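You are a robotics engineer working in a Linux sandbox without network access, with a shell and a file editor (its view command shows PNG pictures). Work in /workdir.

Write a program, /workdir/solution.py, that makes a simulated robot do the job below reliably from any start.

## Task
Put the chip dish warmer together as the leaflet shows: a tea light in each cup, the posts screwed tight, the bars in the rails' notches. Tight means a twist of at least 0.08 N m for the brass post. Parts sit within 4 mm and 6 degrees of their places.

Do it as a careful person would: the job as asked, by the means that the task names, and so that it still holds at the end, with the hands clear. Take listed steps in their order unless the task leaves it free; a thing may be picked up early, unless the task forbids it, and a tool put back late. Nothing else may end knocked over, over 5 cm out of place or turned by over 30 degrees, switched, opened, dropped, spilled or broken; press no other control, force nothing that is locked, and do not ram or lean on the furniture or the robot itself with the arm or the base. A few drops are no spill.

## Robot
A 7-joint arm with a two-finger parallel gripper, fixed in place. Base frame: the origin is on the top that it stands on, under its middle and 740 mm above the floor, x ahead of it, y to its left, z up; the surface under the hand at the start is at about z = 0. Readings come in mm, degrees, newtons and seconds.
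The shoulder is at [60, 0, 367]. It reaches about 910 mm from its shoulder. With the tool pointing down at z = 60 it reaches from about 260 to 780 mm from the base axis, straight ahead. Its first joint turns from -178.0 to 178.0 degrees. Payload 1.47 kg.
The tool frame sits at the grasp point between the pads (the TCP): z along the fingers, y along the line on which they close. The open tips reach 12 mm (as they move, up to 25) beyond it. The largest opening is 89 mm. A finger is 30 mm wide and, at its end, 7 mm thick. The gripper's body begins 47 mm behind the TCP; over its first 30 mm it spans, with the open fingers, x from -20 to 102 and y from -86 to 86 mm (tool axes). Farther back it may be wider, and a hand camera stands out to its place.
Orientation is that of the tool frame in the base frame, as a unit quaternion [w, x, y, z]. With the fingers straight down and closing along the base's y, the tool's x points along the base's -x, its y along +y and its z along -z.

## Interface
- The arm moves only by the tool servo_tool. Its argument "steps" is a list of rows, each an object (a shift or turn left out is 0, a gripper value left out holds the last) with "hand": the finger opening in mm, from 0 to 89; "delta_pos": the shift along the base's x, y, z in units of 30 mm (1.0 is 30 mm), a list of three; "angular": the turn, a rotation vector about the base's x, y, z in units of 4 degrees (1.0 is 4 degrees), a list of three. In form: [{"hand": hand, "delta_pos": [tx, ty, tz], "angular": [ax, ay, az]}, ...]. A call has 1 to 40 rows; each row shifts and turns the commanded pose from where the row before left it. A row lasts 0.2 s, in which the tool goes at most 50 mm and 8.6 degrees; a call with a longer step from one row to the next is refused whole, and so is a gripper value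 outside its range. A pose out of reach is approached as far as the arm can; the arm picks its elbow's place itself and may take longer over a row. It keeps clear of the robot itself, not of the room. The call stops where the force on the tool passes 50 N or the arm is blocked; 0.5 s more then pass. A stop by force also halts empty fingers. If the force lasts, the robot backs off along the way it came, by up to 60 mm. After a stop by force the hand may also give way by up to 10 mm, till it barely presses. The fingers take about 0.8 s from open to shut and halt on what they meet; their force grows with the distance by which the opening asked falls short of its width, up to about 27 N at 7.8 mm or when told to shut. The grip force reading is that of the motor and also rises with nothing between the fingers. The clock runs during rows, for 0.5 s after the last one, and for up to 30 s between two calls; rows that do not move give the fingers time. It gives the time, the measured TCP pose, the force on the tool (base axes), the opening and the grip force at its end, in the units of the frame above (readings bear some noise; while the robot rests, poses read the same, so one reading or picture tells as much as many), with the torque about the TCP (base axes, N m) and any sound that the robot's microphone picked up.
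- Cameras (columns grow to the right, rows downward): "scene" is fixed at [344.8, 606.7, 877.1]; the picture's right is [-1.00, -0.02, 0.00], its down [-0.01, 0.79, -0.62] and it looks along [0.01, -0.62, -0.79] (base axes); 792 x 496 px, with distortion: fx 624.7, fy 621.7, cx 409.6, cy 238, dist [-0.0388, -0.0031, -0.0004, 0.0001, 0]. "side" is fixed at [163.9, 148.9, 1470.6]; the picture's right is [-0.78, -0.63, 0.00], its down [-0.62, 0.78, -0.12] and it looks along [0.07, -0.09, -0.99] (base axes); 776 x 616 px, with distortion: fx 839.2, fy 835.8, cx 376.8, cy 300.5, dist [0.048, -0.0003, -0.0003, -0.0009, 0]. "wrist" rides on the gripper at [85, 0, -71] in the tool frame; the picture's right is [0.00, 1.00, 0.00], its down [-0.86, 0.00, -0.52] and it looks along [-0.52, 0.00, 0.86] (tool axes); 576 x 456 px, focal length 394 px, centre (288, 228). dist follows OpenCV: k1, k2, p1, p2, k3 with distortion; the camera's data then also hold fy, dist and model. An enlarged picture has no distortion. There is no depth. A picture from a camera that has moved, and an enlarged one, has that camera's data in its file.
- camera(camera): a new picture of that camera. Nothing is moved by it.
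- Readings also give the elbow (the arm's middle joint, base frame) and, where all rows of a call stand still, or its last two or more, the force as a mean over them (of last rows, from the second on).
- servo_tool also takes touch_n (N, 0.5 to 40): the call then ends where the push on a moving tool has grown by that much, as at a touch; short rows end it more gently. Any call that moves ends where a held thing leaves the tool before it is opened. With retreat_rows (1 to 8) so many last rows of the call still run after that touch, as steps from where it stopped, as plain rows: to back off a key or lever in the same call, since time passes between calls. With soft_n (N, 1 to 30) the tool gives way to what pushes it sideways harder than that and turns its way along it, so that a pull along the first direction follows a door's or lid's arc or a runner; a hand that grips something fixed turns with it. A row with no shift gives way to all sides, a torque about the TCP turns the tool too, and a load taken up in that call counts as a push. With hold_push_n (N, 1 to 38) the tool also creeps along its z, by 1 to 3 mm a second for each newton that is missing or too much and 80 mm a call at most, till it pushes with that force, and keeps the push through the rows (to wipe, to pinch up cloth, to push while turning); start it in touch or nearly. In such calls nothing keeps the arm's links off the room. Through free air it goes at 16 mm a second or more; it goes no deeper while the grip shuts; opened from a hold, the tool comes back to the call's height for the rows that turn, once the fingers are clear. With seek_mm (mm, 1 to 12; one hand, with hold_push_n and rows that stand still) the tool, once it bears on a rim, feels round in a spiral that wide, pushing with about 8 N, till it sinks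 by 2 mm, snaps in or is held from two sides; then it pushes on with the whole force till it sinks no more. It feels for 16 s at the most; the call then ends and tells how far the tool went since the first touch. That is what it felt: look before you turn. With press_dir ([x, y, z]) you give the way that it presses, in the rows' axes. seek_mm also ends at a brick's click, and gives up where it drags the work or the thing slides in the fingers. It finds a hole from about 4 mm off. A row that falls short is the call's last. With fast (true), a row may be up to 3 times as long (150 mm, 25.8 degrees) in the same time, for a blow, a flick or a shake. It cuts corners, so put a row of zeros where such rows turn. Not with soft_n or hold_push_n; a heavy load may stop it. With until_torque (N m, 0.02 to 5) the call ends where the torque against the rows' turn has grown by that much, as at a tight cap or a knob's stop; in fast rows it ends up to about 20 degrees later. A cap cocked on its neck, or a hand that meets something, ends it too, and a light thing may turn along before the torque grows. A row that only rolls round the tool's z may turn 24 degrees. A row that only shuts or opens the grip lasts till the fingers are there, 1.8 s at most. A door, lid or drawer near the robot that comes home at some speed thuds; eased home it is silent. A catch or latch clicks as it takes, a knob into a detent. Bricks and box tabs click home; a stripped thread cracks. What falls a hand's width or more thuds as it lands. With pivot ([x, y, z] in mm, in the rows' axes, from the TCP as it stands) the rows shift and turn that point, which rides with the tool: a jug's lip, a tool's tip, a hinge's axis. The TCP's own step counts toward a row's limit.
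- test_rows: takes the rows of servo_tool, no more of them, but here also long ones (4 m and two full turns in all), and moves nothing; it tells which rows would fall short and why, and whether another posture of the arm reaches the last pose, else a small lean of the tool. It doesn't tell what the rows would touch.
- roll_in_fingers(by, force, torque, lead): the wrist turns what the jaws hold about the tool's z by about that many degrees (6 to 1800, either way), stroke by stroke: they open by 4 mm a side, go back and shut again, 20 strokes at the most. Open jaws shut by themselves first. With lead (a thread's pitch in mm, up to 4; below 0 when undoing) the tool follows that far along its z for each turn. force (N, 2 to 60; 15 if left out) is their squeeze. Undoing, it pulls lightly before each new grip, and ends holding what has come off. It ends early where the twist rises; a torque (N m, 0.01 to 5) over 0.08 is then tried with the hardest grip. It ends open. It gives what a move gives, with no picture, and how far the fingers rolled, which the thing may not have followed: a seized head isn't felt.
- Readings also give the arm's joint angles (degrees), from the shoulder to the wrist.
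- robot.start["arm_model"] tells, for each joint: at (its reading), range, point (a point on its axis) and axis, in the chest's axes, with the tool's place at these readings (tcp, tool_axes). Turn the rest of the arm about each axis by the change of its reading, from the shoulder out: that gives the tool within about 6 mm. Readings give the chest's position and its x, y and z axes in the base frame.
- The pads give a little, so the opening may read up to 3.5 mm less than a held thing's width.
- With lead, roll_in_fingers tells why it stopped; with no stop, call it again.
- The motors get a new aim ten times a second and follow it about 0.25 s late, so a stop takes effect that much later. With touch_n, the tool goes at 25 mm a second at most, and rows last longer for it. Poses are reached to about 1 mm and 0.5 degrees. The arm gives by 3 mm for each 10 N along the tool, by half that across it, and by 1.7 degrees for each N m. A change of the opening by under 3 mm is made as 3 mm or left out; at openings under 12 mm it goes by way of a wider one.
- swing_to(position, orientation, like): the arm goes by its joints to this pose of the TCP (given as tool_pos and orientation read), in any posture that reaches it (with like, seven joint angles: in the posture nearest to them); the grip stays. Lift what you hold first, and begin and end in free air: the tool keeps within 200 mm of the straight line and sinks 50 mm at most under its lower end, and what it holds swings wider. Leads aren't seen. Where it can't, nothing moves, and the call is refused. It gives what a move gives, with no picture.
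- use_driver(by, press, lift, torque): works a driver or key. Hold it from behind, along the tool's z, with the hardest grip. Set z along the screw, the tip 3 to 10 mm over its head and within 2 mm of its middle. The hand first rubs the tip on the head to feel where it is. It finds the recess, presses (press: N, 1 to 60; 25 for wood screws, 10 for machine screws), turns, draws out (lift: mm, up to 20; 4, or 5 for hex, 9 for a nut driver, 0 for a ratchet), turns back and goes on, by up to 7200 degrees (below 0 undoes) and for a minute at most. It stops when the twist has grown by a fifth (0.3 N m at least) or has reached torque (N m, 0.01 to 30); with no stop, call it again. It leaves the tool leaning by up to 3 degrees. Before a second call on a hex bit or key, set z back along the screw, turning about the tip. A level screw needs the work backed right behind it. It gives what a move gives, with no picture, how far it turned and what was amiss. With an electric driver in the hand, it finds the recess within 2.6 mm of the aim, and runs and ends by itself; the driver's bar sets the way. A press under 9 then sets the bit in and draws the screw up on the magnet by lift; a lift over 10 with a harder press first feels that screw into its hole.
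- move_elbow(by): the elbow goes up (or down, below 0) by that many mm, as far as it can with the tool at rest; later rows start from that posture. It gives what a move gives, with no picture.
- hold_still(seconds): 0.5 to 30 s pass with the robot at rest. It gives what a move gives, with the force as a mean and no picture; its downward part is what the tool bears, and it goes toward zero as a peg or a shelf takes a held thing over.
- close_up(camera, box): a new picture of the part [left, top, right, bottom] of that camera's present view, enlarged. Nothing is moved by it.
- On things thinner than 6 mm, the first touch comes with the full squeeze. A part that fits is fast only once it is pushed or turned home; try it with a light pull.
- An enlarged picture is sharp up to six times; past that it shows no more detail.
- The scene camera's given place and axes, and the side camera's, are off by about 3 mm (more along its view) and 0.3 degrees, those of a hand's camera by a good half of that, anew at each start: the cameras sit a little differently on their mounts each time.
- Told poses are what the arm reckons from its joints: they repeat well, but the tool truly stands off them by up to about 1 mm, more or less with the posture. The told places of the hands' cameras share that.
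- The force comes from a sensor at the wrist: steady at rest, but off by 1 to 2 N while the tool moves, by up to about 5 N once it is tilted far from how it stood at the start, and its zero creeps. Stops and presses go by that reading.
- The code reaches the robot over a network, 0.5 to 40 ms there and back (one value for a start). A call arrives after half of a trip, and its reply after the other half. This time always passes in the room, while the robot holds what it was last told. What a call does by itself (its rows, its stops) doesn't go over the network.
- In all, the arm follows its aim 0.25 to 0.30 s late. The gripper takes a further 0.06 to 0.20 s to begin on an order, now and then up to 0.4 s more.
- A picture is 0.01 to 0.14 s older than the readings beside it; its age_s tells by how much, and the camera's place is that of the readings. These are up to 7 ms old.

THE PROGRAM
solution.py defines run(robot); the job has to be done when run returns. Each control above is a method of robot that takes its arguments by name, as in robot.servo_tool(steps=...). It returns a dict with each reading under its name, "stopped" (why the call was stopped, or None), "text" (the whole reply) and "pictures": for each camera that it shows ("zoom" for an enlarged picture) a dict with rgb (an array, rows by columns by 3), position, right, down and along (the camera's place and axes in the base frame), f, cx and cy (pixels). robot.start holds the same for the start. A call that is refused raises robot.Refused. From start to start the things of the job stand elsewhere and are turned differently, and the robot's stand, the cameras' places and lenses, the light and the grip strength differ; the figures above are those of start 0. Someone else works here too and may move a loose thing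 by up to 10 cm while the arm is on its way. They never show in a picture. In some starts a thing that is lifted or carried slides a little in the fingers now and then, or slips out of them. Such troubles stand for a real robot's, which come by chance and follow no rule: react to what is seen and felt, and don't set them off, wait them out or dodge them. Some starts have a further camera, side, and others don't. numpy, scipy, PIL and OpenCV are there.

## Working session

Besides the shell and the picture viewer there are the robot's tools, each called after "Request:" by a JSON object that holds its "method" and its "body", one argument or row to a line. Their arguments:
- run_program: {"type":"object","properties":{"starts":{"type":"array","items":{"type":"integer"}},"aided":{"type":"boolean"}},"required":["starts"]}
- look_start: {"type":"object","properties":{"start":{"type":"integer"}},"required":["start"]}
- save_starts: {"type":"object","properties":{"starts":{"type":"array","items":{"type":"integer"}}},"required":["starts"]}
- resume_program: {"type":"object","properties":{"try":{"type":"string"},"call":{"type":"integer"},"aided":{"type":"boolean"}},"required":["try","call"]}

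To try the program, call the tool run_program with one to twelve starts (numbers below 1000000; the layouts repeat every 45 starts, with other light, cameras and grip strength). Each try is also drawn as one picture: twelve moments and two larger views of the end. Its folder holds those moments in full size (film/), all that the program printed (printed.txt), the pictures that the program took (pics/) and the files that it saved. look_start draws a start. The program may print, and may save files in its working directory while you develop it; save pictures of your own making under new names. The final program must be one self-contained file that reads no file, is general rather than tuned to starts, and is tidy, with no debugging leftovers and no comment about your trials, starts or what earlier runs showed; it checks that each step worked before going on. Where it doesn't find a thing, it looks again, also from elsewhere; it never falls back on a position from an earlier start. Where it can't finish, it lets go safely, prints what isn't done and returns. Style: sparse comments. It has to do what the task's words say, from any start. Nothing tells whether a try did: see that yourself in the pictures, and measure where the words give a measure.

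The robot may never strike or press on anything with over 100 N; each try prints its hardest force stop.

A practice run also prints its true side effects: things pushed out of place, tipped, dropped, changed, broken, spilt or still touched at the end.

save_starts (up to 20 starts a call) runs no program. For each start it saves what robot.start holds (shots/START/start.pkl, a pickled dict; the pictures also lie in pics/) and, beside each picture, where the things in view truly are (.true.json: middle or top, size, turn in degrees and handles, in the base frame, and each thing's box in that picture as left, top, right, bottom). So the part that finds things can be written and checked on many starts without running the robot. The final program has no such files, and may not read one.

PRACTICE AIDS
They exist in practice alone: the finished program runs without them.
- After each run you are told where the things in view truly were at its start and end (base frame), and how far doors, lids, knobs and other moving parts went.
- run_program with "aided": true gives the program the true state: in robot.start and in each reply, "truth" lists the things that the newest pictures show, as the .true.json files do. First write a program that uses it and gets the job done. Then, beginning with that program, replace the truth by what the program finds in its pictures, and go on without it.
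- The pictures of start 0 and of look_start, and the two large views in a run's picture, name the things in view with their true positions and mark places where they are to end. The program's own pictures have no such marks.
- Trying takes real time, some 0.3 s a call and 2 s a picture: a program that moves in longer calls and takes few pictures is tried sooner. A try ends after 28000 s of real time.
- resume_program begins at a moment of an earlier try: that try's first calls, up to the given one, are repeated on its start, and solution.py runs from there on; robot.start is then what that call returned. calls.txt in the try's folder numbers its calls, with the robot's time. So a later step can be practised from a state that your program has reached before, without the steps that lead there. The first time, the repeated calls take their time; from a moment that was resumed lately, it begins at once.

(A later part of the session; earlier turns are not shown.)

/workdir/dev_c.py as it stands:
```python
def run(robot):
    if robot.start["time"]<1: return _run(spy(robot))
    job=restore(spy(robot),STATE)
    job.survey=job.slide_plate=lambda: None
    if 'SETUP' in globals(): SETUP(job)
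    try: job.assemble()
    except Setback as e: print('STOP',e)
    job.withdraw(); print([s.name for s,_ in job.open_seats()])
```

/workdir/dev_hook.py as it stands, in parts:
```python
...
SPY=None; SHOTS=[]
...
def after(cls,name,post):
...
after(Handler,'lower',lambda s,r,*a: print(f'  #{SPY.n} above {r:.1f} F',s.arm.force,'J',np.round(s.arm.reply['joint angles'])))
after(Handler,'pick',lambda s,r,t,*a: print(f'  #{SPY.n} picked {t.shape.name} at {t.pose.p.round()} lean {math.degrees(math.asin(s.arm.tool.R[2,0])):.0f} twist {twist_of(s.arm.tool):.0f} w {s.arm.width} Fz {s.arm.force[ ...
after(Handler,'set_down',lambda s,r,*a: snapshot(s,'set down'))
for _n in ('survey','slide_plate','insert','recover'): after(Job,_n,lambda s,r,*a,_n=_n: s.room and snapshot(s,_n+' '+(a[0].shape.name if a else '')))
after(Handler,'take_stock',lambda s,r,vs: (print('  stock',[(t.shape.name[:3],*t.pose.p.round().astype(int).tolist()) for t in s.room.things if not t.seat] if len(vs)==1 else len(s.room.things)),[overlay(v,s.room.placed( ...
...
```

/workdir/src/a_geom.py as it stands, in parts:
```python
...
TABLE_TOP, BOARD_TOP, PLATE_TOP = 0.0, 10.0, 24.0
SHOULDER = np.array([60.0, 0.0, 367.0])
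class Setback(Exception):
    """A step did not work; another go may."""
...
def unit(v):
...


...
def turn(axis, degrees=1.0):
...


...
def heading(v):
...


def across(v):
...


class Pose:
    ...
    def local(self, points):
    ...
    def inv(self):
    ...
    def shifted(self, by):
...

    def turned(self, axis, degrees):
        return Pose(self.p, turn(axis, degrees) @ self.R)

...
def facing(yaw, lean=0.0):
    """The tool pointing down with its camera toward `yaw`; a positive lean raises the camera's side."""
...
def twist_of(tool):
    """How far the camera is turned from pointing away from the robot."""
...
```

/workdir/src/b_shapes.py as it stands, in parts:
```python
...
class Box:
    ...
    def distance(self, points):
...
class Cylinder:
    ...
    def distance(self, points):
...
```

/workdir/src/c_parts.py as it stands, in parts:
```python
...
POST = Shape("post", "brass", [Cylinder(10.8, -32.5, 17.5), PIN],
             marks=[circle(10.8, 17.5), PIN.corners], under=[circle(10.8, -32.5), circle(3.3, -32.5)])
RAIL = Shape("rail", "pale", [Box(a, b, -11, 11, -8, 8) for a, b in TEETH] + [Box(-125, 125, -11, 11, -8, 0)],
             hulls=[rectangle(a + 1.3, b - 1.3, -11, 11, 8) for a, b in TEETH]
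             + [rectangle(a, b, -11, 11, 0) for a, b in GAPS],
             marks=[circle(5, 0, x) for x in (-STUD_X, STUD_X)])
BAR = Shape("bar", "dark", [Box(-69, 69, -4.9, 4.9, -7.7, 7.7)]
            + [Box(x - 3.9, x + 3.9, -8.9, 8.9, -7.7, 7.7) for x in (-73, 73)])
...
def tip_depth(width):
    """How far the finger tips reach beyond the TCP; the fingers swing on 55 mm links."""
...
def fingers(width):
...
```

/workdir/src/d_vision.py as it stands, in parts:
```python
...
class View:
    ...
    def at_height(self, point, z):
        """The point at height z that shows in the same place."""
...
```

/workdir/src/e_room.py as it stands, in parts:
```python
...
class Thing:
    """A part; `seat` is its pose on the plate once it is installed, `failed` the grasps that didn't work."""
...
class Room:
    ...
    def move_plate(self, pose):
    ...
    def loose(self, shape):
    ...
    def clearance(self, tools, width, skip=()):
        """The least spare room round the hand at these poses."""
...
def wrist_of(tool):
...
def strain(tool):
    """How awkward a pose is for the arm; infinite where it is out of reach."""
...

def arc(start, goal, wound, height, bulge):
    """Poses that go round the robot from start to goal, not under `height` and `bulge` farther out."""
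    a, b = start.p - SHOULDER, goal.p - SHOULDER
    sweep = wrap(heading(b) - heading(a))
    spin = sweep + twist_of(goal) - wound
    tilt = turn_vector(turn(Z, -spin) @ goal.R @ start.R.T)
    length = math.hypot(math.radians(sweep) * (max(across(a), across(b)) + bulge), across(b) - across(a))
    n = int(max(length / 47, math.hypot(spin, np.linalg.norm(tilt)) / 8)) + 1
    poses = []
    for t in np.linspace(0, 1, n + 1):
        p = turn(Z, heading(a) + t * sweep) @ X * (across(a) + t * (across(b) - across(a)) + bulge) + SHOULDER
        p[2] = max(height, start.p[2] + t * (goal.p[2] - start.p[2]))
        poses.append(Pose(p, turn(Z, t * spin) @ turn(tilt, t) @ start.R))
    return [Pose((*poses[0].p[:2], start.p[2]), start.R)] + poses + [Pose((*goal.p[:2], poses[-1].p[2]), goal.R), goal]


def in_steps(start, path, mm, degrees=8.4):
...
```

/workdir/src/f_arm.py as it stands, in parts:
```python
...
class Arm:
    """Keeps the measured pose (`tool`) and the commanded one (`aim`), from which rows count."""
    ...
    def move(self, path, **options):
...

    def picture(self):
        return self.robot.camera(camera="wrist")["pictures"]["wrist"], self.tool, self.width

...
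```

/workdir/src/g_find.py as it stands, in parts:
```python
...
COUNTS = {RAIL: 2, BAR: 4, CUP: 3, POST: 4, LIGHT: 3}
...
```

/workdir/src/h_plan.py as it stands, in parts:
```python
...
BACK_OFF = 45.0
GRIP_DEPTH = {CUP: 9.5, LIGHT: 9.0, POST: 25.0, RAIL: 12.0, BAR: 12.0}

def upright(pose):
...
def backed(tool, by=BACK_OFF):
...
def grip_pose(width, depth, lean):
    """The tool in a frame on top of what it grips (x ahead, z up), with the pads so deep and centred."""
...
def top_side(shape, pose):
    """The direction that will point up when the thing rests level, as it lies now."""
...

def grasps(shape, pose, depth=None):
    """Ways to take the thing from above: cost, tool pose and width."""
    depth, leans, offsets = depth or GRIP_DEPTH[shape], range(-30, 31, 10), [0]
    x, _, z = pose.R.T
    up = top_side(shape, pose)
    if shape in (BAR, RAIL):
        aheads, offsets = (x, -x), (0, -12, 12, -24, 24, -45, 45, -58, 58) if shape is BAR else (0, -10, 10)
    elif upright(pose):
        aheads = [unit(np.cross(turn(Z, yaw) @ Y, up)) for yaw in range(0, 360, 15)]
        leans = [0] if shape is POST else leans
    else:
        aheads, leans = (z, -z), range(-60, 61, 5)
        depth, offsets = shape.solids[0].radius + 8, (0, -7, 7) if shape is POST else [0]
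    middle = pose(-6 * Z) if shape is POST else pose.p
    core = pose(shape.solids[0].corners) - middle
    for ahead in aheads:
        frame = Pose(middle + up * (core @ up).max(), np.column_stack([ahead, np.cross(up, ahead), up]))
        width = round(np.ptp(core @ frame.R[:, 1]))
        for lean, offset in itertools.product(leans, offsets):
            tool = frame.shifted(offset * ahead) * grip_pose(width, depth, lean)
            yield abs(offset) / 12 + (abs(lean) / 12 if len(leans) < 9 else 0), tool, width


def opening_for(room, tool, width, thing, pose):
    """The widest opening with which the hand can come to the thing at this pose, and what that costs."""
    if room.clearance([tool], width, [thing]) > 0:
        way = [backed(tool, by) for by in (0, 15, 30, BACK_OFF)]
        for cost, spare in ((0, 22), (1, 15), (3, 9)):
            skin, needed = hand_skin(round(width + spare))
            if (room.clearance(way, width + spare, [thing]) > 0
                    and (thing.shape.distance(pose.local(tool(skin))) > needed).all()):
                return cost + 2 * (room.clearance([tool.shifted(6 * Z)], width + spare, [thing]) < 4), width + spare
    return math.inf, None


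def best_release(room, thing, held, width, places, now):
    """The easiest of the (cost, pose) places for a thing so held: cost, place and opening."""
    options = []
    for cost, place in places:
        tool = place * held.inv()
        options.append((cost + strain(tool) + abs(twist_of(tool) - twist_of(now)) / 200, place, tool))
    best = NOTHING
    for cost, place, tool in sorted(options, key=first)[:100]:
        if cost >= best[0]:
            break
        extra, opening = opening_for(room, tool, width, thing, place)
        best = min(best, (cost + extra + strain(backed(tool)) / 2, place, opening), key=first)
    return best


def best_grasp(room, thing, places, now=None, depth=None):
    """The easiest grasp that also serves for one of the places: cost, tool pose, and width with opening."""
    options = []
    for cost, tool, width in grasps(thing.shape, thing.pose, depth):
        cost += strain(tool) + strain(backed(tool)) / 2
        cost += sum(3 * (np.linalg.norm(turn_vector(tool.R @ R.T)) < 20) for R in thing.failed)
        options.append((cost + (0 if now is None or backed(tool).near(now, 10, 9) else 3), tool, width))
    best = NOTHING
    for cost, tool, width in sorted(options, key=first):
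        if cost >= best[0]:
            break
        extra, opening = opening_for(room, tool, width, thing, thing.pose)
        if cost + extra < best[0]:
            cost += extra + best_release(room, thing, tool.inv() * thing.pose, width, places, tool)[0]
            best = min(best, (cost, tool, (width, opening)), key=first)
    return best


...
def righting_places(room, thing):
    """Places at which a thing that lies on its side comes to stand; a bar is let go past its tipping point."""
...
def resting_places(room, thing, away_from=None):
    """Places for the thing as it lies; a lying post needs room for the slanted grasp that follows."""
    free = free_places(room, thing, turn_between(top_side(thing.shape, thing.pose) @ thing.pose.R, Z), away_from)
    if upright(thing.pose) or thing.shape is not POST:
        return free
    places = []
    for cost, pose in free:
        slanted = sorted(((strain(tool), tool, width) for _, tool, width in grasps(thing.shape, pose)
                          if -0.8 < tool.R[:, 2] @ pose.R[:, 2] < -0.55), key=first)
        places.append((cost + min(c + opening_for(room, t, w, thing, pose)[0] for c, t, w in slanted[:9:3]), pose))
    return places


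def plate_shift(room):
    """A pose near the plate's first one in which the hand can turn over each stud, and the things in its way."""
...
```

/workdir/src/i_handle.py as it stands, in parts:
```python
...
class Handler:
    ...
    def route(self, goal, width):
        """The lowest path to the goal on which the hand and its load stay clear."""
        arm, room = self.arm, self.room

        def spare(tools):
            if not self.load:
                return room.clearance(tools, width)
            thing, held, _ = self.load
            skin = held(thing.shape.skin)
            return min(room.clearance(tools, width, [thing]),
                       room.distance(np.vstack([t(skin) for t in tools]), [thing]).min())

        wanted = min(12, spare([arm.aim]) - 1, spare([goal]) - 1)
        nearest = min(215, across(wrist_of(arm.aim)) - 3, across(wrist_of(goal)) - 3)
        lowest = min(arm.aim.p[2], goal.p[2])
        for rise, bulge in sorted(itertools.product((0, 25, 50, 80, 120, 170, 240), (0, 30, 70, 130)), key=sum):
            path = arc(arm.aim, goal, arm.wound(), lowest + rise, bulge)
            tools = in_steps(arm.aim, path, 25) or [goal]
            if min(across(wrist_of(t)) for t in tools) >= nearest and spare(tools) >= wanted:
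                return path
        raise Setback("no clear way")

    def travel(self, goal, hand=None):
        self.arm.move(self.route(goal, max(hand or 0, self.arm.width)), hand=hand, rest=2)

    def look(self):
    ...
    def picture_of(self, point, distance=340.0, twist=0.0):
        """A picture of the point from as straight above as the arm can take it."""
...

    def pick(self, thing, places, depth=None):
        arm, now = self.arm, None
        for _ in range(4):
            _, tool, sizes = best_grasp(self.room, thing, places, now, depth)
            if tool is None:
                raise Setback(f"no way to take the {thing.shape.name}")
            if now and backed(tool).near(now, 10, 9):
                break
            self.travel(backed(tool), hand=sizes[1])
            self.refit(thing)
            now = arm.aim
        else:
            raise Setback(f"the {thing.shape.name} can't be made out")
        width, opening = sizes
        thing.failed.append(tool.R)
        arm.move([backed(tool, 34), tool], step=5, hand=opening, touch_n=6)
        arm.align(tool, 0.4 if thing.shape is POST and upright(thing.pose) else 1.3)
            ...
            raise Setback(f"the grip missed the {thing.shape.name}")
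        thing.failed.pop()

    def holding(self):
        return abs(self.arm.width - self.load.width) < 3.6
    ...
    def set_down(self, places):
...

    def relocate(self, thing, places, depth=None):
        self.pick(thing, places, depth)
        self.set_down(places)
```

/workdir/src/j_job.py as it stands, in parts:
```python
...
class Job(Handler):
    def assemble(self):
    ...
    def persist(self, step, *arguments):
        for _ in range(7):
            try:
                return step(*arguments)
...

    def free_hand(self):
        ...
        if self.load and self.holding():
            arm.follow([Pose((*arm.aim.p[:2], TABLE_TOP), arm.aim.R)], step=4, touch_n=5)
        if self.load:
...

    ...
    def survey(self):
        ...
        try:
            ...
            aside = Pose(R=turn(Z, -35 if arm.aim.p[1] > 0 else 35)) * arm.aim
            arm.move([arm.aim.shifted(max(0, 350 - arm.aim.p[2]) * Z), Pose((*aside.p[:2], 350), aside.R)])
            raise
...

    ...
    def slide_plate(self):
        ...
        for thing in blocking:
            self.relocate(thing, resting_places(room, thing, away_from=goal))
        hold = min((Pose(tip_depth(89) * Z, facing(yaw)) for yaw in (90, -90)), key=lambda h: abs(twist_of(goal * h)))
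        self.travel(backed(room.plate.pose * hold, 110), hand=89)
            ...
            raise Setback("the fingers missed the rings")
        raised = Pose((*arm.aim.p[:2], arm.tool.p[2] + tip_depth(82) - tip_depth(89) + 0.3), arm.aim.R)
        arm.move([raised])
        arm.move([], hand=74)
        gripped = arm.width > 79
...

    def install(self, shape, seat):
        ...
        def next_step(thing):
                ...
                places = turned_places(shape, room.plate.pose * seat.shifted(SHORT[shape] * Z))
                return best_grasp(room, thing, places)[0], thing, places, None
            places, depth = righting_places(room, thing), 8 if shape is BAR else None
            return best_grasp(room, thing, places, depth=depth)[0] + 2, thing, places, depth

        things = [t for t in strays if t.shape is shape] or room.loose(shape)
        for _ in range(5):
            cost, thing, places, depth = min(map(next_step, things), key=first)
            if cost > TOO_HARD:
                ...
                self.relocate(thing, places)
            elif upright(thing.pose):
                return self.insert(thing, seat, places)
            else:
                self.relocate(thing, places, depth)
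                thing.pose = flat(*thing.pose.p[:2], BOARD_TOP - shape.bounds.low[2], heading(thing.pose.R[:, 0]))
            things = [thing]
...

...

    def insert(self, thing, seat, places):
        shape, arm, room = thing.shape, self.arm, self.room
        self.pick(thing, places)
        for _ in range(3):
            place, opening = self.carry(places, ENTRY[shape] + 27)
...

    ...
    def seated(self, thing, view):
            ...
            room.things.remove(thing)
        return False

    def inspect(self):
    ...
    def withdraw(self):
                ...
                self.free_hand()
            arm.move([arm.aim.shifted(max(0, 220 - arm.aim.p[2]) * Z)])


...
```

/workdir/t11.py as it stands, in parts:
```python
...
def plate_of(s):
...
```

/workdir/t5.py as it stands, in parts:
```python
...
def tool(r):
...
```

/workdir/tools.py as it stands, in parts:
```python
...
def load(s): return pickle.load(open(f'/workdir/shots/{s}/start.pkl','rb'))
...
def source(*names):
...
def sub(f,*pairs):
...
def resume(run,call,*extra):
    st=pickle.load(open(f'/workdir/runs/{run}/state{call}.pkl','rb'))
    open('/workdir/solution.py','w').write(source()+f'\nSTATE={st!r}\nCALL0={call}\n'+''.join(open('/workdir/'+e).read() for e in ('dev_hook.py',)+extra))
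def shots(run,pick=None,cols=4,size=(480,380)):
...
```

```bash
cd /workdir && python3 - <<'E'
from tools import *
sub('e','''    return [Pose((*poses[0].p[:2], start.p[2]), start.R)] + poses + [Pose((*goal.p[:2], poses[-1].p[2]), goal.R), goal]
''','''    return [start.at_height(poses[0].p[2])] + poses + [goal.at_height(poses[-1].p[2]), goal]
''')
sub('a','''    def turned(self, axis, degrees):''','''    def at_height(self, z):
        return Pose((*self.p[:2], z), self.R)

    def turned(self, axis, degrees):''')
sub('i','''        def spare(tools):
            if not self.load:
                return room.clearance(tools, width)
            thing, held, _ = self.load
            skin = held(thing.shape.skin)
            return min(room.clearance(tools, width, [thing]),
                       room.distance(np.vstack([t(skin) for t in tools]), [thing]).min())

        wanted = min(12, spare([arm.aim]) - 1, spare([goal]) - 1)
        nearest = min(215, across(wrist_of(arm.aim)) - 3, across(wrist_of(goal)) - 3)
        lowest = min(arm.aim.p[2], goal.p[2])
        for rise, bulge in sorted(itertools.product((0, 25, 50, 80, 120, 170, 240), (0, 30, 70, 130)), key=sum):
            path = arc(arm.aim, goal, arm.wound(), lowest + rise, bulge)
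            tools = in_steps(arm.aim, path, 25) or [goal]
            if min(across(wrist_of(t)) for t in tools) >= nearest and spare(tools) >= wanted:
                return path
        raise Setback("no clear way")

    def travel(self, goal, hand=None):
        self.arm.move(self.route(goal, max(hand or 0, self.arm.width)), hand=hand, rest=2)
''','''        skip = [self.load.thing] if self.load else []
        lowest_part = self.load.held(self.load.thing.shape.skin) if self.load else fingers(round(width)).corners

        def spare(tools):
            return min(room.clearance(tools, width, skip),
                       room.distance(np.vstack([t(lowest_part) for t in tools]), skip).min())

        wanted = min(12, spare([arm.aim]) - 1, spare([goal]) - 1)
        nearest = min(215, across(wrist_of(arm.aim)) - 3, across(wrist_of(goal)) - 3)
        lowest = min(arm.aim.p[2], goal.p[2])
        if across(goal.p - arm.aim.p) > 30:
            lowest += max(0, OVERHEAD - min(t.at_height(lowest)(lowest_part)[:, 2].min() for t in (arm.aim, goal)))
        for rise, bulge in sorted(itertools.product((0, 25, 50, 80, 120, 170, 240), (0, 30, 70, 130)), key=sum):
            path = arc(arm.aim, goal, arm.wound(), lowest + rise, bulge)
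            tools = in_steps(arm.aim, path, 25) or [goal]
            if min(across(wrist_of(t)) for t in tools) >= nearest and spare(tools) >= wanted:
                return path
        return None

    def unwind(self, goal):
        """Rises and swings into a posture with the elbow up, high over the goal."""
        arm, way = self.arm, heading(goal.p - SHOULDER)
        arm.follow([arm.aim.at_height(max(arm.aim.p[2], 300))], rest=1)
        over = Pose(SHOULDER + turn(Z, way) @ (340, 0, -40), facing(way))
        if arm.tool.p[2] > 200:
            arm.swing(over, like=[way, -30, 0, 150, 0, 60, 0])

    def travel(self, goal, hand=None):
        arm = self.arm
        for attempt in range(2):
            path = self.route(goal, max(hand or 0, arm.width))
            stopped = arm.follow(path, hand=hand, rest=2) if path else "the way is blocked"
            if not stopped:
                return
            if attempt or not ("blocked" in stopped or "out of reach" in stopped):
                raise Setback(stopped)
            self.unwind(goal)
''','''        arm, room = self.arm, self.room

        skip''','''        arm, room = self.arm, self.room
        skip''','''
Load = ''','''OVERHEAD = 45.0

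Load = ''',
'''    def pick(self, thing, places, depth=None):
        arm, now = self.arm, None
''','''    def pick(self, thing, places, depth=None):
        """Takes the thing so that it can go to one of the places; False if, seen from close by, it can't be."""
        arm, now = self.arm, None
''','''                raise Setback(f"no way to take the {thing.shape.name}")
''','''                return False
''','''        thing.failed.pop()
''','''        thing.failed.pop()
        return True
''','''        self.pick(thing, places, depth)
        self.set_down(places)
''','''        if self.pick(thing, places, depth):
            self.set_down(places)
            return True
        return False
''')
sub('f','''    def picture(self):''','''    def swing(self, goal, like):
        x, y, z, w = Rotation.from_matrix(goal.R).as_quat()
        with contextlib.suppress(self.robot.Refused):
            self.call("swing_to", position=list(goal.p), orientation=[w, x, y, z], like=like)

    def picture(self):''')
sub('j','''        for _ in range(5):
            cost, thing''','''        for _ in range(7):
            cost, thing''','''            elif upright(thing.pose):
                return self.insert(thing, seat, places)
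            else:
                self.relocate(thing, places, depth)
                thing.pose''','''            elif upright(thing.pose):
                if self.pick(thing, places):
                    return self.insert(seat, places)
            elif self.relocate(thing, places, depth):
                thing.pose''','''    def insert(self, thing, seat, places):
        shape, arm, room = thing.shape, self.arm, self.room
        self.pick(thing, places)
''','''    def insert(self, seat, places):
        thing, arm, room = self.load.thing, self.arm, self.room
        shape = thing.shape
''','''arm.follow([Pose((*arm.aim.p[:2], TABLE_TOP), arm.aim.R)]''','''arm.follow([arm.aim.at_height(TABLE_TOP)]''',
'''arm.move([arm.aim.shifted(max(0, 350 - arm.aim.p[2]) * Z), Pose((*aside.p[:2], 350), aside.R)])''','''arm.move([arm.aim.at_height(350), aside.at_height(350)])''',
'''        raised = Pose((*arm.aim.p[:2], arm.tool.p[2] + tip_depth(82) - tip_depth(89) + 0.3), arm.aim.R)
        arm.move([raised])
''','''        arm.move([arm.aim.at_height(arm.tool.p[2] + tip_depth(82) - tip_depth(89) + 0.3)])
''','''arm.move([arm.aim.shifted(max(0, 220 - arm.aim.p[2]) * Z)])''','''arm.move([arm.aim.at_height(max(arm.aim.p[2], 220))])''',
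'''            self.relocate(thing, resting_places(room, thing, away_from=goal))
''','''            if not self.relocate(thing, resting_places(room, thing, away_from=goal)):
                raise Setback(f"the {thing.shape.name} is in the plate's way")
''')
sub('dev_hook.py','''after(Handler,'pick',lambda s,r,t,*a: print(f'  #{SPY.n} picked''','''after(Handler,'unwind',lambda s,r,*a: print(f'  #{SPY.n} UNWIND',np.round(s.arm.reply['joint angles'])))
after(Handler,'pick',lambda s,r,t,*a: print(f'  #{SPY.n} {"picked" if r else "NO WAY"}''',"_n+' '+(a[0].shape.name if a else '')","_n")
E
cat > mock.py <<'E'
import sys,time
from tools import *
G={}; exec(source(),G); globals().update(G)
import t11
np.set_printoptions(suppress=True,linewidth=200)
LOG=[]
class MArm(Arm):
    def __init__(s):
        Arm.__init__(s,type('R',(),dict(start=load(0),Refused=KeyError))); s.rows_n=0
    def wound(s): return twist_of(s.tool)
    def follow(s,path,step=49.,hand=None,wait=0,rest=0,**o):
        s.rows_n+=len(in_steps(s.aim,path,step))+wait+rest+2.5
        if path: s.aim=s.tool=path[-1]
        if hand is not None: s.width=s.job.load.width if hand==0 else hand
    def call(s,c,**k):
        if c=='swing_to': w,x,y,z=k['orientation']; s.aim=s.tool=Pose(k['position'],Rotation.from_quat([x,y,z,w]).as_matrix())
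    def picture(s): return None
class MJob(Job):
    def __init__(s,room): s.arm=MArm(); s.arm.job=s; s.room=room; s.load=None; s.robot=s.arm.robot
    def survey(s): s.picture_of(s.room.board((-280,90,0)))
    def look(s): pass
    def refit(s,t): pass
    def refit_load(s,v): s.load.thing.pose=s.arm.tool*s.load.held
    def aim_at(s,sh,p): return p
    def seated(s,t,v): return True
    def screw(s,h): pass
    def inspect(s): s.picture_of(s.room.plate.pose.p,280)
    def unwind(s,g): LOG.append('UNWIND'); Job.unwind(s,g)
    def recover(s): raise KeyError('recover')
    def lower(s,place,h,tolerance=0): s.arm.aim=s.arm.tool=place*s.load.held.inv(); return 0
    def let_go(s,o): LOG.append(f'>l{math.degrees(math.asin(s.arm.tool.R[2,0])):.0f},t{twist_of(s.arm.tool):.0f},o{o-s.load.width}'); Job.let_go(s,o)
    def pick(s,t,*a):
        r=Job.pick(s,t,*a); LOG.append(f' {t.shape.name[:3]}'+(f'(l{math.degrees(math.asin(s.arm.tool.R[2,0])):.0f},t{twist_of(s.arm.tool):.0f})' if r else 'NOWAY')); return r
    def slide_plate(s):
        room=s.room; goal,bl=plate_shift(room)
        if goal is None: return
        for t in bl: assert s.relocate(t,resting_places(room,t,away_from=goal))
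        hold = min((Pose(tip_depth(89) * Z, facing(yaw)) for yaw in (90, -90)), key=lambda h: abs(twist_of(goal * h)))
        s.travel(backed(room.plate.pose * hold, 110), hand=89); s.travel(backed(room.plate.pose * hold, 8))
        room.move_plate(goal); s.arm.aim=s.arm.tool=backed(goal*hold); LOG.append(' SLIDE')
def room_of(s):
    room=Room(t11.plate_of(s)); room.plate.pose=Pose(room.plate.pose.p,room.plate.pose.R); room.board=Pose(room.board.p,room.board.R)
    for t in t11.room_of(s).things: room.things.append(Thing({x.name:x for x in COUNTS}[t.shape.name],Pose(t.pose.p,t.pose.R)))
    return room
if __name__=='__main__':
  for s in map(int,sys.argv[1:]):
    LOG.clear(); t=time.time(); job=MJob(room_of(s)); job.search=lambda *a: None
    try: job.assemble(); res='ok'
    except (KeyError,Setback) as e: res='FAIL '+str(e)
    print(s,res,len(job.room.things),f'{time.time()-t:.0f}s rows {job.arm.rows_n*.2:.0f}s picks {sum(x[0]==" " for x in LOG)} unwinds {LOG.count("UNWIND")}',''.join(LOG) if len(sys.argv)<6 or res!='ok' else '',flush=True)
E
export OMP_NUM_THREADS=1; python3 mock.py 0 5 8 23
```

```text
Trying again: the post can't be brought to its place.
0 FAIL 'recover' 16 32s rows 180s picks 18 unwinds 0  SLIDE cup(l0,t3)>l0,t0,o15 cup(l0,t14)>l0,t51,o15 cup(l0,t8)>l0,t40,o15 tea(l0,t-2)>l0,t-5,o15 tea(l0,t-8)>l0,t-37,o15 tea(l0,t15)>l0,t27,o15 pos(l-40,t-68)>l50,t-46,o15 pos(l0,t2)>l0,t-4,o15 pos(l45,t28)>l-45,t16,o15 pos(l0,t2)>l0,t3,o15 pos(l-40,t-31)>l-40,t-5,o15 pos(l-40,t-5)>l-40,t-5,o15 pos(l-40,t-5)>l-40,t-5,o15 pos(l-40,t-5)>l-40,t-5,o15 pos(l-40,t-5)>l-40,t-5,o15 pos(l-40,t-5)>l-40,t-5,o15 pos(l-40,t-5)>l-40,t-5,o15
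5 ok 16 108s rows 252s picks 22 unwinds 1  SLIDE cup(l0,t-5)>l0,t-6,o15 cup(l0,t6)>l0,t46,o15 cup(l0,t13)>l0,t39,o15 tea(l0,t2)>l0,t3,o15 tea(l0,t-7)>l0,t-40,o15 tea(l0,t5)>l0,t36,o15 pos(l0,t-2)>l0,t-4,o15 pos(l55,t59)>l-35,t19,o15 pos(l0,t5)>l0,t3,o15 pos(l-30,t-39)>l60,t-47,o15 pos(l0,t0)>l0,t4,o15 pos(l-40,t-27)>l-40,t-13,o15 pos(l45,t-13)>l-45,t16,o15 pos(l0,t2)>l0,t-2,o15 rai(l0,t-50)>l0,t-90,o15 rai(l-30,t-55)>l-30,t-88,o15 bar(l0,t53)>l0,t16,o15 bar(l-10,t45)>l-10,t6,o15 bar(l-20,t33)UNWIND>l-20,t-5,o15 bar(l0,t59)>l-0,t43,o9 bar(l0,t47)>l0,t-16,o15
8 ok 16 58s rows 260s picks 22 unwinds 3  SLIDE cup(l0,t-6)>l0,t-4,o15 cup(l0,t4)>l0,t20,o15 cup(l10,t-2)>l10,t11,o15 tea(l0,t2)>l0,t-0,o15 tea(l0,t8)>l0,t13,o15 tea(l0,t9)>l0,t6,o15 pos(l60,t44)>l-30,t19,o15 pos(l0,t5)>l0,t5,o15 pos(l55,t-45)>l-35,t-16,o15 pos(l0,t-2)>l0,t-7,o15 pos(l55,t-52)>l-35,t-16,o15 pos(l0,t-2)>l0,t4,o15 pos(l55,t21)>l-35,t13,o15 pos(l0,t-2)>l0,t-1,o15 rai(l0,t-74)>l0,t63,o15 rai(l0,t-79)>l0,t52,o15 bar(l-20,t27)UNWIND>l-20,t-19,o15 bar(l-10,t42)UNWIND>l-10,t-28,o15 bar(l-30,t-14)UNWIND>l-30,t-36,o15 bar(l-20,t62)>l-12,t42,o15 bar(l0,t27)>l0,t-42,o15
23 ok 16 39s rows 262s picks 21 unwinds 2  SLIDE cup(l0,t-3)>l0,t-5,o15 cup(l0,t37)>l0,t38,o15 cup(l0,t8)>l0,t36,o15 tea(l0,t10)>l0,t9,o15 tea(l0,t6)>l0,t29,o15 tea(l0,t-11)>l0,t29,o15 pos(l55,t-74)>l-35,t-5,o15 pos(l0,t-5)>l0,t5,o15 pos(l50,t89)>l-40,t24,o15 pos(l0,t-5)>l0,t-6,o15 pos(l-40,t81)>l50,t-40,o15 pos(l0,t-8)>l0,t-3,o15 pos(l55,t77)>l-35,t13,o15 pos(l0,t-1)>l0,t3,o15 rai(l0,t-60)>l0,t83,o15 rai(l-20,t-72)>l-20,t78,o15 bar(l0,t58)>l0,t8,o15 bar(l-10,t50)>l-10,t-3,o15 bar(l-20,t24)UNWIND>l-20,t-14,o15 bar(l-20,t39)UNWIND>l-20,t-24,o15
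```

```bash
cd /workdir && cat > t16.py <<'E'
from mock import *
job=MJob(room_of(0)); job.search=lambda *a: None
try: job.assemble()
except KeyError: pass
room=job.room
for t in room.loose(POST):
    print(t.pose.p.round(),heading(t.pose.R[:,2]),room.board.local(t.pose.p).round())
    pl=righting_places(room,t); print(len(pl),sorted({(round(c,1),*room.board.local(p.p)[:2].round()) for c,p in pl}))
    for c,tool,w in grasps(POST,t.pose):
        if tool.R[:,2]@t.pose.R[:,2]<-.45 and c==0 and strain(tool)<1e9:
            o=opening_for(room,tool,w,t,t.pose)
            print(round(math.degrees(math.asin(tool.R[2,0]))),round(strain(tool),1),o,round(room.clearance([tool],w,[t]),1),o[1] and best_release(room,t,tool.inv()*t.pose,w,pl,tool)[0])
    print(sorted([(round(c,1),*room.board.local(p.p)[:2].round(),round(heading(p.R[:,2]))) for c,p in resting_places(room,t)])[:20])
E
OMP_NUM_THREADS=1 python3 t16.py | sed 's/np.float64//g'
```

```text
Trying again: the post can't be brought to its place.
[308. 181.  11.] -121.00000000000003 [226. 160.   1.]
204 [((1.2), (240.0), (-5.0)), ((1.3), (300.0), (95.0)), ((1.3), (330.0), (95.0)), ((1.4), (240.0), (-30.0)), ((1.5), (210.0), (-55.0)), ((1.5), (210.0), (-30.0)), ((1.6), (210.0), (-5.0)), ((2.0), (210.0), (20.0)), ((2.0), (210.0), (95.0)), ((3.0), (330.0), (70.0)), ((3.6), (270.0), (-5.0)), ((3.8), (270.0), (95.0)), ((4.1), (240.0), (95.0)), ((4.5), (210.0), (45.0)), ((4.5), (240.0), (20.0)), ((4.6), (210.0), (70.0)), ((4.8), (180.0), (-80.0))]
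30 3.5 (np.int64(3), 37) 2.0 inf
[((1.4), (240.0), (-30.0), -165), ((1.5), (240.0), (-30.0), -15), ((1.5), (240.0), (-30.0), 165), ((1.6), (210.0), (-5.0), 15), ((1.6), (240.0), (-30.0), 45), ((1.6), (330.0), (95.0), -165), ((1.6), (330.0), (95.0), -135), ((1.6), (330.0), (95.0), 15), ((1.6), (330.0), (95.0), 45), ((1.7), (210.0), (-5.0), -15), ((1.7), (270.0), (-30.0), -165), ((1.7), (270.0), (-30.0), 15), ((1.8), (210.0), (-5.0), 45), ((1.8), (240.0), (-55.0), -165), ((1.8), (240.0), (-55.0), -15), ((1.8), (240.0), (-55.0), 15), ((1.8), (240.0), (-55.0), 165), ((1.9), (210.0), (-5.0), 165), ((1.9), (240.0), (-30.0), -45), ((1.9), (240.0), (-30.0), 135)]
[421. 131.  21.] -165.00000000000034 [270.  45.  11.]
204 [((0.2), (270.0), (45.0)), ((0.3), (270.0), (20.0)), ((0.5), (240.0), (-5.0)), ((0.5), (270.0), (70.0)), ((0.5), (300.0), (45.0)), ((0.5), (300.0), (70.0)), ((0.5), (300.0), (95.0)), ((0.6), (240.0), (20.0)), ((0.6), (270.0), (-5.0)), ((0.7), (240.0), (-30.0)), ((0.7), (240.0), (45.0)), ((0.7), (270.0), (95.0)), ((0.7), (300.0), (20.0)), ((0.8), (210.0), (-55.0)), ((0.9), (210.0), (-30.0)), ((0.9), (240.0), (70.0)), ((1.0), (270.0), (-30.0))]
30 0.0 (np.int64(0), 44) 1.8 inf
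35 0.2 (np.int64(0), 44) 1.8 inf
40 1.0 (np.int64(0), 44) 1.8 inf
45 2.3 (np.int64(0), 44) 1.8 0.8360989812736451
[((0.1), (270.0), (45.0), -165), ((0.1), (270.0), (45.0), 15), ((0.2), (270.0), (20.0), -165), ((0.2), (270.0), (45.0), -135), ((0.2), (270.0), (45.0), 45), ((0.3), (270.0), (45.0), -15), ((0.3), (270.0), (45.0), 165), ((0.4), (270.0), (20.0), -135), ((0.4), (270.0), (20.0), -15), ((0.4), (270.0), (20.0), 45), ((0.4), (270.0), (20.0), 165), ((0.4), (270.0), (70.0), 15), ((0.4), (300.0), (70.0), -165), ((0.4), (300.0), (70.0), 15), ((0.5), (240.0), (-5.0), 15), ((0.5), (270.0), (70.0), -135), ((0.5), (270.0), (70.0), 45), ((0.5), (300.0), (45.0), -165), ((0.5), (300.0), (45.0), 15), ((0.5), (300.0), (70.0), -135)]
```

```bash
cd /workdir && python3 - <<'E'
from tools import *
sub('e','''def arc(start, goal, wound, height, bulge):
    """Poses that go round the robot from start to goal, not under `height` and `bulge` farther out."""''','''def arcs(start, goal, wound, height, bulge):
    """Paths that go round the robot from start to goal, not under `height` and `bulge` farther out."""''',
'''    return [start.at_height(poses[0].p[2])] + poses + [goal.at_height(poses[-1].p[2]), goal]
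''','''    vias = [start.at_height(poses[0].p[2])] + [poses[0].at_height(start.p[2])] * (bulge > 0)
    return [[via] + poses + [goal.at_height(poses[-1].p[2]), goal] for via in vias]
''')
sub('i','''            path = arc(arm.aim, goal, arm.wound(), lowest + rise, bulge)
            tools = in_steps(arm.aim, path, 25) or [goal]
            if min(across(wrist_of(t)) for t in tools) >= nearest and spare(tools) >= wanted:
                return path
''','''            for path in arcs(arm.aim, goal, arm.wound(), lowest + rise, bulge):
                tools = in_steps(arm.aim, path, 25) or [goal]
                if min(across(wrist_of(t)) for t in tools) >= nearest and spare(tools) >= wanted:
                    return path
''')
s=open('src/h_plan.py').read()
a=s.index('def grasps('); b=s.index('def opening_for')
s=s[:a]+'''def grasps(shape, pose, righting=False):
    """Ways to take the thing from above: cost, tool pose and width. A quarter turn needs a slanted grasp."""
    depth, leans, offsets = GRIP_DEPTH[shape], {lean: abs(lean) / 12 for lean in range(-30, 31, 10)}, [0]
    x, _, z = pose.R.T
    up = top_side(shape, pose)
    if shape in (BAR, RAIL):
        aheads, offsets = (x, -x), (0, -12, 12, -24, 24, -45, 45, -58, 58) if shape is BAR else (0, -10, 10)
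        depth = 8 if righting else depth
    elif upright(pose):
        aheads = [unit(np.cross(turn(Z, yaw) @ Y, up)) for yaw in range(0, 360, 15)]
        leans = {0: 0} if shape is POST else leans
    else:
        aheads, leans = (z, -z), SLANTS if righting else leans
        depth, offsets = shape.solids[0].radius + 8, (0, -7, 7) if shape is POST else [0]
    middle = pose(-6 * Z) if shape is POST else pose.p
    core = pose(shape.solids[0].corners) - middle
    for ahead in aheads:
        frame = Pose(middle + up * (core @ up).max(), np.column_stack([ahead, np.cross(up, ahead), up]))
        width = round(np.ptp(core @ frame.R[:, 1]))
        for lean, offset in itertools.product(leans, offsets):
            tool = frame.shifted(offset * ahead) * grip_pose(width, depth, lean)
            if leans is not SLANTS or tool.R[:, 2] @ z < 0:
                yield abs(offset) / 12 + leans[lean] + strain(tool) + strain(backed(tool)) / 2, tool, width


'''+s[b:]
open('src/h_plan.py','w').write(s)
sub('h','''GRIP_DEPTH = ''','''SLANTS = {-40: 1.5, -35: 0.3, -30: 0.3, 45: 1.0, 50: 0.3, 55: 0.0, 60: 0.5}
GRIP_DEPTH = ''','''def best_grasp(room, thing, places, now=None, depth=None):''','''def best_grasp(room, thing, places, now=None):''',
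'''    options = []
    for cost, tool, width in grasps(thing.shape, thing.pose, depth):
        cost += strain(tool) + strain(backed(tool)) / 2
''','''    options = []
    righting = not upright(thing.pose) and any(upright(place) for _, place in places)
    for cost, tool, width in grasps(thing.shape, thing.pose, righting):
''','''        slanted = sorted(((strain(tool), tool, width) for _, tool, width in grasps(thing.shape, pose)
                          if -0.8 < tool.R[:, 2] @ pose.R[:, 2] < -0.55), key=first)
        places.append((cost + min(c + opening_for(room, t, w, thing, pose)[0] for c, t, w in slanted[:9:3]), pose))
''','''        extra, tool, width = min(grasps(POST, pose, righting=True), key=first)
        places.append((cost + extra + (opening_for(room, tool, width, thing, pose)[0] if extra < 3 else 9), pose))
''')
sub('i','def pick(self, thing, places, depth=None):','def pick(self, thing, places):','places, now, depth)','places, now)','def relocate(self, thing, places, depth=None):','def relocate(self, thing, places):','if self.pick(thing, places, depth):','if self.pick(thing, places):')
sub('j','''                return best_grasp(room, thing, places)[0], thing, places, None
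            places, depth = righting_places(room, thing), 8 if shape is BAR else None
            return best_grasp(room, thing, places, depth=depth)[0] + 2, thing, places, depth
''','''                return best_grasp(room, thing, places)[0], thing, places
            places = righting_places(room, thing)
            return best_grasp(room, thing, places)[0] + 2, thing, places
''','cost, thing, places, depth = min','cost, thing, places = min','self.relocate(thing, places, depth):','self.relocate(thing, places):')
E
export OMP_NUM_THREADS=1; (python3 mock.py 0 5 > v/m1.txt &  python3 mock.py 8 23 > v/m2.txt; wait); cat v/m1.txt v/m2.txt
```

```text
0 ok 16 15s rows 263s picks 23 unwinds 1  SLIDE cup(l0,t3)>l0,t0,o15 cup(l0,t14)>l0,t51,o15 cup(l0,t8)>l0,t40,o15 tea(l0,t-2)>l0,t-5,o15 tea(l0,t-8)>l0,t-37,o15 tea(l0,t15)>l0,t27,o15 pos(l-35,t-68)>l55,t-46,o15 pos(l0,t2)>l0,t-4,o15 pos(l45,t28)>l-45,t16,o15 pos(l0,t2)>l0,t3,o15 pos(l-0,t-31)>l-0,t-34,o15 pos(l55,t-35)>l-35,t-5,o15 pos(l0,t-5)>l0,t4,o15 pos(l-10,t22)>l-10,t46,o15 pos(l55,t47)>l-35,t16,o15 pos(l0,t2)>l0,t-2,o15 rai(l0,t-56)>l0,t-90,o15 rai(l-30,t-60)>l-30,t-88,o15 bar(l0,t53)>l0,t16,o15 bar(l0,t59)>l0,t6,o15 bar(l-10,t45)>l-10,t-5,o15 bar(l-20,t33)UNWIND>l-20,t-15,o15
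5 ok 16 112s rows 251s picks 22 unwinds 1  SLIDE cup(l0,t-5)>l0,t-6,o15 cup(l0,t6)>l0,t46,o15 cup(l0,t13)>l0,t39,o15 tea(l0,t2)>l0,t3,o15 tea(l0,t-7)>l0,t-40,o15 tea(l0,t5)>l0,t36,o15 pos(l0,t-2)>l0,t-4,o15 pos(l55,t59)>l-35,t19,o15 pos(l0,t5)>l0,t3,o15 pos(l-30,t-39)>l60,t-47,o15 pos(l0,t0)>l0,t4,o15 pos(l-0,t-28)>l-0,t-43,o15 pos(l55,t-44)>l-35,t-13,o15 pos(l0,t2)>l0,t-2,o15 rai(l0,t-50)>l0,t-90,o15 rai(l-30,t-55)>l-30,t-88,o15 bar(l0,t53)>l0,t16,o15 bar(l-10,t45)>l-10,t6,o15 bar(l-20,t33)UNWIND>l-20,t-5,o15 bar(l0,t59)>l-0,t43,o9 bar(l0,t47)>l0,t-16,o15
8 ok 16 47s rows 261s picks 22 unwinds 1  SLIDE cup(l0,t-6)>l0,t-4,o15 cup(l0,t4)>l0,t20,o15 cup(l10,t-2)>l10,t11,o15 tea(l0,t2)>l0,t-0,o15 tea(l0,t8)>l0,t13,o15 tea(l0,t9)>l0,t6,o15 pos(l55,t44)>l-35,t19,o15 pos(l0,t5)>l0,t5,o15 pos(l55,t-45)>l-35,t-16,o15 pos(l0,t-2)>l0,t-7,o15 pos(l55,t-52)>l-35,t-16,o15 pos(l0,t-2)>l0,t4,o15 pos(l55,t21)>l-35,t13,o15 pos(l0,t-2)>l0,t-1,o15 rai(l0,t-74)>l0,t63,o15 rai(l0,t-79)>l0,t52,o15 bar(l-20,t27)>l-20,t-19,o15 bar(l-10,t42)>l-10,t-28,o15 bar(l-30,t-14)UNWIND>l-30,t-36,o15 bar(l-20,t62)>l-12,t42,o15 bar(l0,t27)>l0,t-42,o15
23 ok 16 18s rows 263s picks 21 unwinds 1  SLIDE cup(l0,t-3)>l0,t-5,o15 cup(l0,t37)>l0,t38,o15 cup(l0,t8)>l0,t36,o15 tea(l0,t10)>l0,t9,o15 tea(l0,t6)>l0,t29,o15 tea(l0,t-11)>l0,t29,o15 pos(l55,t-74)>l-35,t-5,o15 pos(l0,t-5)>l0,t5,o15 pos(l55,t89)>l-35,t-5,o15 pos(l0,t-5)>l0,t-6,o15 pos(l-35,t81)>l55,t-40,o15 pos(l0,t-8)>l0,t-3,o15 pos(l55,t77)>l-35,t13,o15 pos(l0,t-1)>l0,t3,o15 rai(l0,t-60)>l0,t83,o15 rai(l-20,t-72)>l-20,t78,o15 bar(l0,t58)>l0,t8,o15 bar(l-10,t50)>l-10,t-3,o15 bar(l-20,t24)UNWIND>l-20,t-14,o15 bar(l-20,t39)>l-20,t-24,o15
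```

```bash
cd /workdir && cat > t17.py <<'E'
from mock import *
job=MJob(room_of(int(sys.argv[1]))); job.search=lambda *a: None
def unw(goal):
    arm,room=job.arm,job.room; width=arm.width; skip=[job.load.thing]; lp=job.load.held(job.load.thing.shape.skin)
    print('start',arm.aim.p.round(),twist_of(arm.aim),across(wrist_of(arm.aim)),'goal',goal.p.round(),twist_of(goal),across(wrist_of(goal)))
    for h,b in ((60,30),(130,30),(130,70),(200,130)):
        for path in arcs(arm.aim,goal,arm.wound(),h,b):
            T=[arm.aim]+in_steps(arm.aim,path,25)
            print(h,b,[(round(room.clearance([t],width,skip)),round(room.distance(t(lp),skip).min()),round(across(wrist_of(t)))) for t in T])
    sys.exit()
job.unwind=unw; job.assemble()
E
OMP_NUM_THREADS=1 python3 t17.py 0
```

```text
start [ 102. -194.   62.] 32.892358981044026 272.4232918921004 goal [331. -46. 149.] -15.468693738418807 356.7489894042305
60 30 [(14, 20, 272), (12, 20, 287), (10, 20, 302), (7, 26, 308), (5, 31, 315), (5, 28, 320), (-2, 13, 327), (-5, 1, 332), (-3, -9, 339), (-1, -6, 344), (-6, -6, 350), (-6, -6, 354), (1, -6, 360), (-3, -5, 364), (1, 0, 370), (6, 3, 373), (11, 9, 379), (24, 22, 382), (30, 27, 387), (33, 27, 372), (33, 27, 357)]
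60 30 [(14, 20, 272), (12, 20, 287), (10, 20, 302), (7, 26, 308), (5, 31, 315), (5, 28, 320), (-2, 13, 327), (-5, 1, 332), (-3, -9, 339), (-1, -6, 344), (-6, -6, 350), (-6, -6, 354), (1, -6, 360), (-3, -5, 364), (1, 0, 370), (6, 3, 373), (11, 9, 379), (24, 22, 382), (30, 27, 387), (33, 27, 372), (33, 27, 357)]
130 30 [(14, 20, 272), (27, 2, 272), (33, 0, 272), (33, 3, 272), (33, 15, 287), (33, 30, 302), (33, 31, 308), (33, 32, 315), (26, 29, 320), (20, 20, 327), (17, 14, 332), (17, 9, 339), (9, 1, 344), (3, 1, 350), (3, 1, 354), (6, 1, 360), (3, 1, 364), (3, 1, 370), (7, 5, 373), (11, 9, 379), (24, 22, 382), (30, 27, 387), (33, 27, 372), (33, 27, 357)]
130 30 [(14, 20, 272), (12, 20, 287), (10, 20, 302), (28, 30, 302), (33, 30, 302), (33, 30, 302), (33, 31, 308), (33, 32, 315), (26, 29, 320), (20, 20, 327), (17, 14, 332), (17, 9, 339), (9, 1, 344), (3, 1, 350), (3, 1, 354), (6, 1, 360), (3, 1, 364), (3, 1, 370), (7, 5, 373), (11, 9, 379), (24, 22, 382), (30, 27, 387), (33, 27, 372), (33, 27, 357)]
130 70 [(14, 20, 272), (27, 2, 272), (33, 0, 272), (33, 3, 272), (33, 23, 295), (33, 40, 319), (33, 40, 342), (33, 40, 347), (33, 40, 353), (33, 40, 358), (33, 37, 364), (33, 23, 369), (33, 16, 375), (33, 9, 379), (21, 8, 385), (5, 1, 389), (3, 1, 394), (3, 1, 398), (3, 1, 403), (3, 1, 407), (3, 2, 412), (8, 5, 415), (12, 13, 419), (26, 22, 422), (31, 27, 427), (29, 27, 403), (32, 27, 380), (33, 27, 357)]
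130 70 [(14, 20, 272), (9, 20, 295), (19, 20, 319), (23, 20, 342), (33, 40, 342), (33, 40, 342), (33, 40, 342), (33, 40, 347), (33, 40, 353), (33, 40, 358), (33, 37, 364), (33, 23, 369), (33, 16, 375), (33, 9, 379), (21, 8, 385), (5, 1, 389), (3, 1, 394), (3, 1, 398), (3, 1, 403), (3, 1, 407), (3, 2, 412), (8, 5, 415), (12, 13, 419), (26, 22, 422), (31, 27, 427), (29, 27, 403), (32, 27, 380), (33, 27, 357)]
200 130 [(14, 20, 272), (27, 1, 272), (33, 0, 272), (33, 4, 272), (33, 27, 272), (33, 40, 272), (33, 40, 272), (33, 40, 294), (33, 40, 315), (33, 40, 337), (33, 40, 358), (33, 40, 380), (33, 40, 401), (33, 40, 406), (33, 40, 411), (33, 40, 415), (33, 40, 420), (33, 40, 424), (33, 40, 429), (33, 40, 433), (33, 40, 438), (33, 40, 441), (32, 40, 446), (30, 40, 449), (27, 40, 454), (26, 40, 457), (26, 40, 461), (27, 40, 464), (29, 40, 468), (32, 40, 471), (33, 40, 475), (33, 40, 477), (33, 40, 481), (33, 40, 483), (33, 40, 487), (33, 40, 465), (33, 40, 443), (33, 40, 422), (33, 40, 400), (33, 40, 378), (33, 40, 357), (33, 40, 357), (33, 40, 357), (33, 27, 357)]
200 130 [(14, 20, 272), (9, 20, 294), (17, 20, 315), (23, 20, 337), (23, 20, 358), (23, 20, 380), (23, 20, 401), (33, 40, 401), (33, 40, 401), (33, 40, 401), (33, 40, 401), (33, 40, 401), (33, 40, 401), (33, 40, 406), (33, 40, 411), (33, 40, 415), (33, 40, 420), (33, 40, 424), (33, 40, 429), (33, 40, 433), (33, 40, 438), (33, 40, 441), (32, 40, 446), (30, 40, 449), (27, 40, 454), (26, 40, 457), (26, 40, 461), (27, 40, 464), (29, 40, 468), (32, 40, 471), (33, 40, 475), (33, 40, 477), (33, 40, 481), (33, 40, 483), (33, 40, 487), (33, 40, 465), (33, 40, 443), (33, 40, 422), (33, 40, 400), (33, 40, 378), (33, 40, 357), (33, 40, 357), (33, 40, 357), (33, 27, 357)]
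```

```bash
cd /workdir && python3 - <<'E'
from tools import *
sub('i','''        for rise, bulge in sorted(itertools.product((0, 25, 50, 80, 120, 170, 240), (0, 30, 70, 130)), key=sum):
            for path in arcs(arm.aim, goal, arm.wound(), lowest + rise, bulge):
                tools = in_steps(arm.aim, path, 25) or [goal]
                if min(across(wrist_of(t)) for t in tools) >= nearest and spare(tools) >= wanted:
                    return path
        return None
''','''        best = (min(wanted, 2) - 1, None)
        for rise, bulge in sorted(itertools.product((0, 25, 50, 80, 120, 170, 240), (0, 30, 70, 130)), key=sum):
            for path in arcs(arm.aim, goal, arm.wound(), lowest + rise, bulge):
                tools = in_steps(arm.aim, path, 25) or [goal]
                if best[0] < wanted and min(across(wrist_of(t)) for t in tools) >= nearest:
                    best = max(best, (spare(tools) - (rise + bulge) / 100, path), key=first)
        return best[1]
''','''        wanted = min(12, spare([arm.aim]) - 1, spare([goal]) - 1)
''','''        wanted = min(11, spare([arm.aim]) - 2, spare([goal]) - 2)
''','''        arm.follow([arm.aim.at_height(max(arm.aim.p[2], 300))], rest=1)
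''','''        high = arm.aim.at_height(max(arm.aim.p[2], 300))
        arm.follow(self.route(high, arm.width) or [high], rest=1)
''')
resume('019_start0',231,'dev_c.py')
E
export OMP_NUM_THREADS=1; python3 mock.py 0
```

```text
0 ok 16 17s rows 263s picks 23 unwinds 0  SLIDE cup(l0,t3)>l0,t0,o15 cup(l0,t14)>l0,t51,o15 cup(l0,t8)>l0,t40,o15 tea(l0,t-2)>l0,t-5,o15 tea(l0,t-8)>l0,t-37,o15 tea(l0,t15)>l0,t27,o15 pos(l-35,t-68)>l55,t-46,o15 pos(l0,t2)>l0,t-4,o15 pos(l45,t28)>l-45,t16,o15 pos(l0,t2)>l0,t3,o15 pos(l-0,t-31)>l-0,t-34,o15 pos(l55,t-35)>l-35,t-5,o15 pos(l0,t-5)>l0,t4,o15 pos(l-10,t22)>l-10,t46,o15 pos(l55,t47)>l-35,t16,o15 pos(l0,t2)>l0,t-2,o15 rai(l0,t-56)>l0,t-90,o15 rai(l-30,t-60)>l-30,t-88,o15 bar(l0,t53)>l0,t16,o15 bar(l0,t59)>l0,t6,o15 bar(l-10,t45)>l-10,t-5,o15 bar(l-20,t33)>l-20,t-15,o15
```

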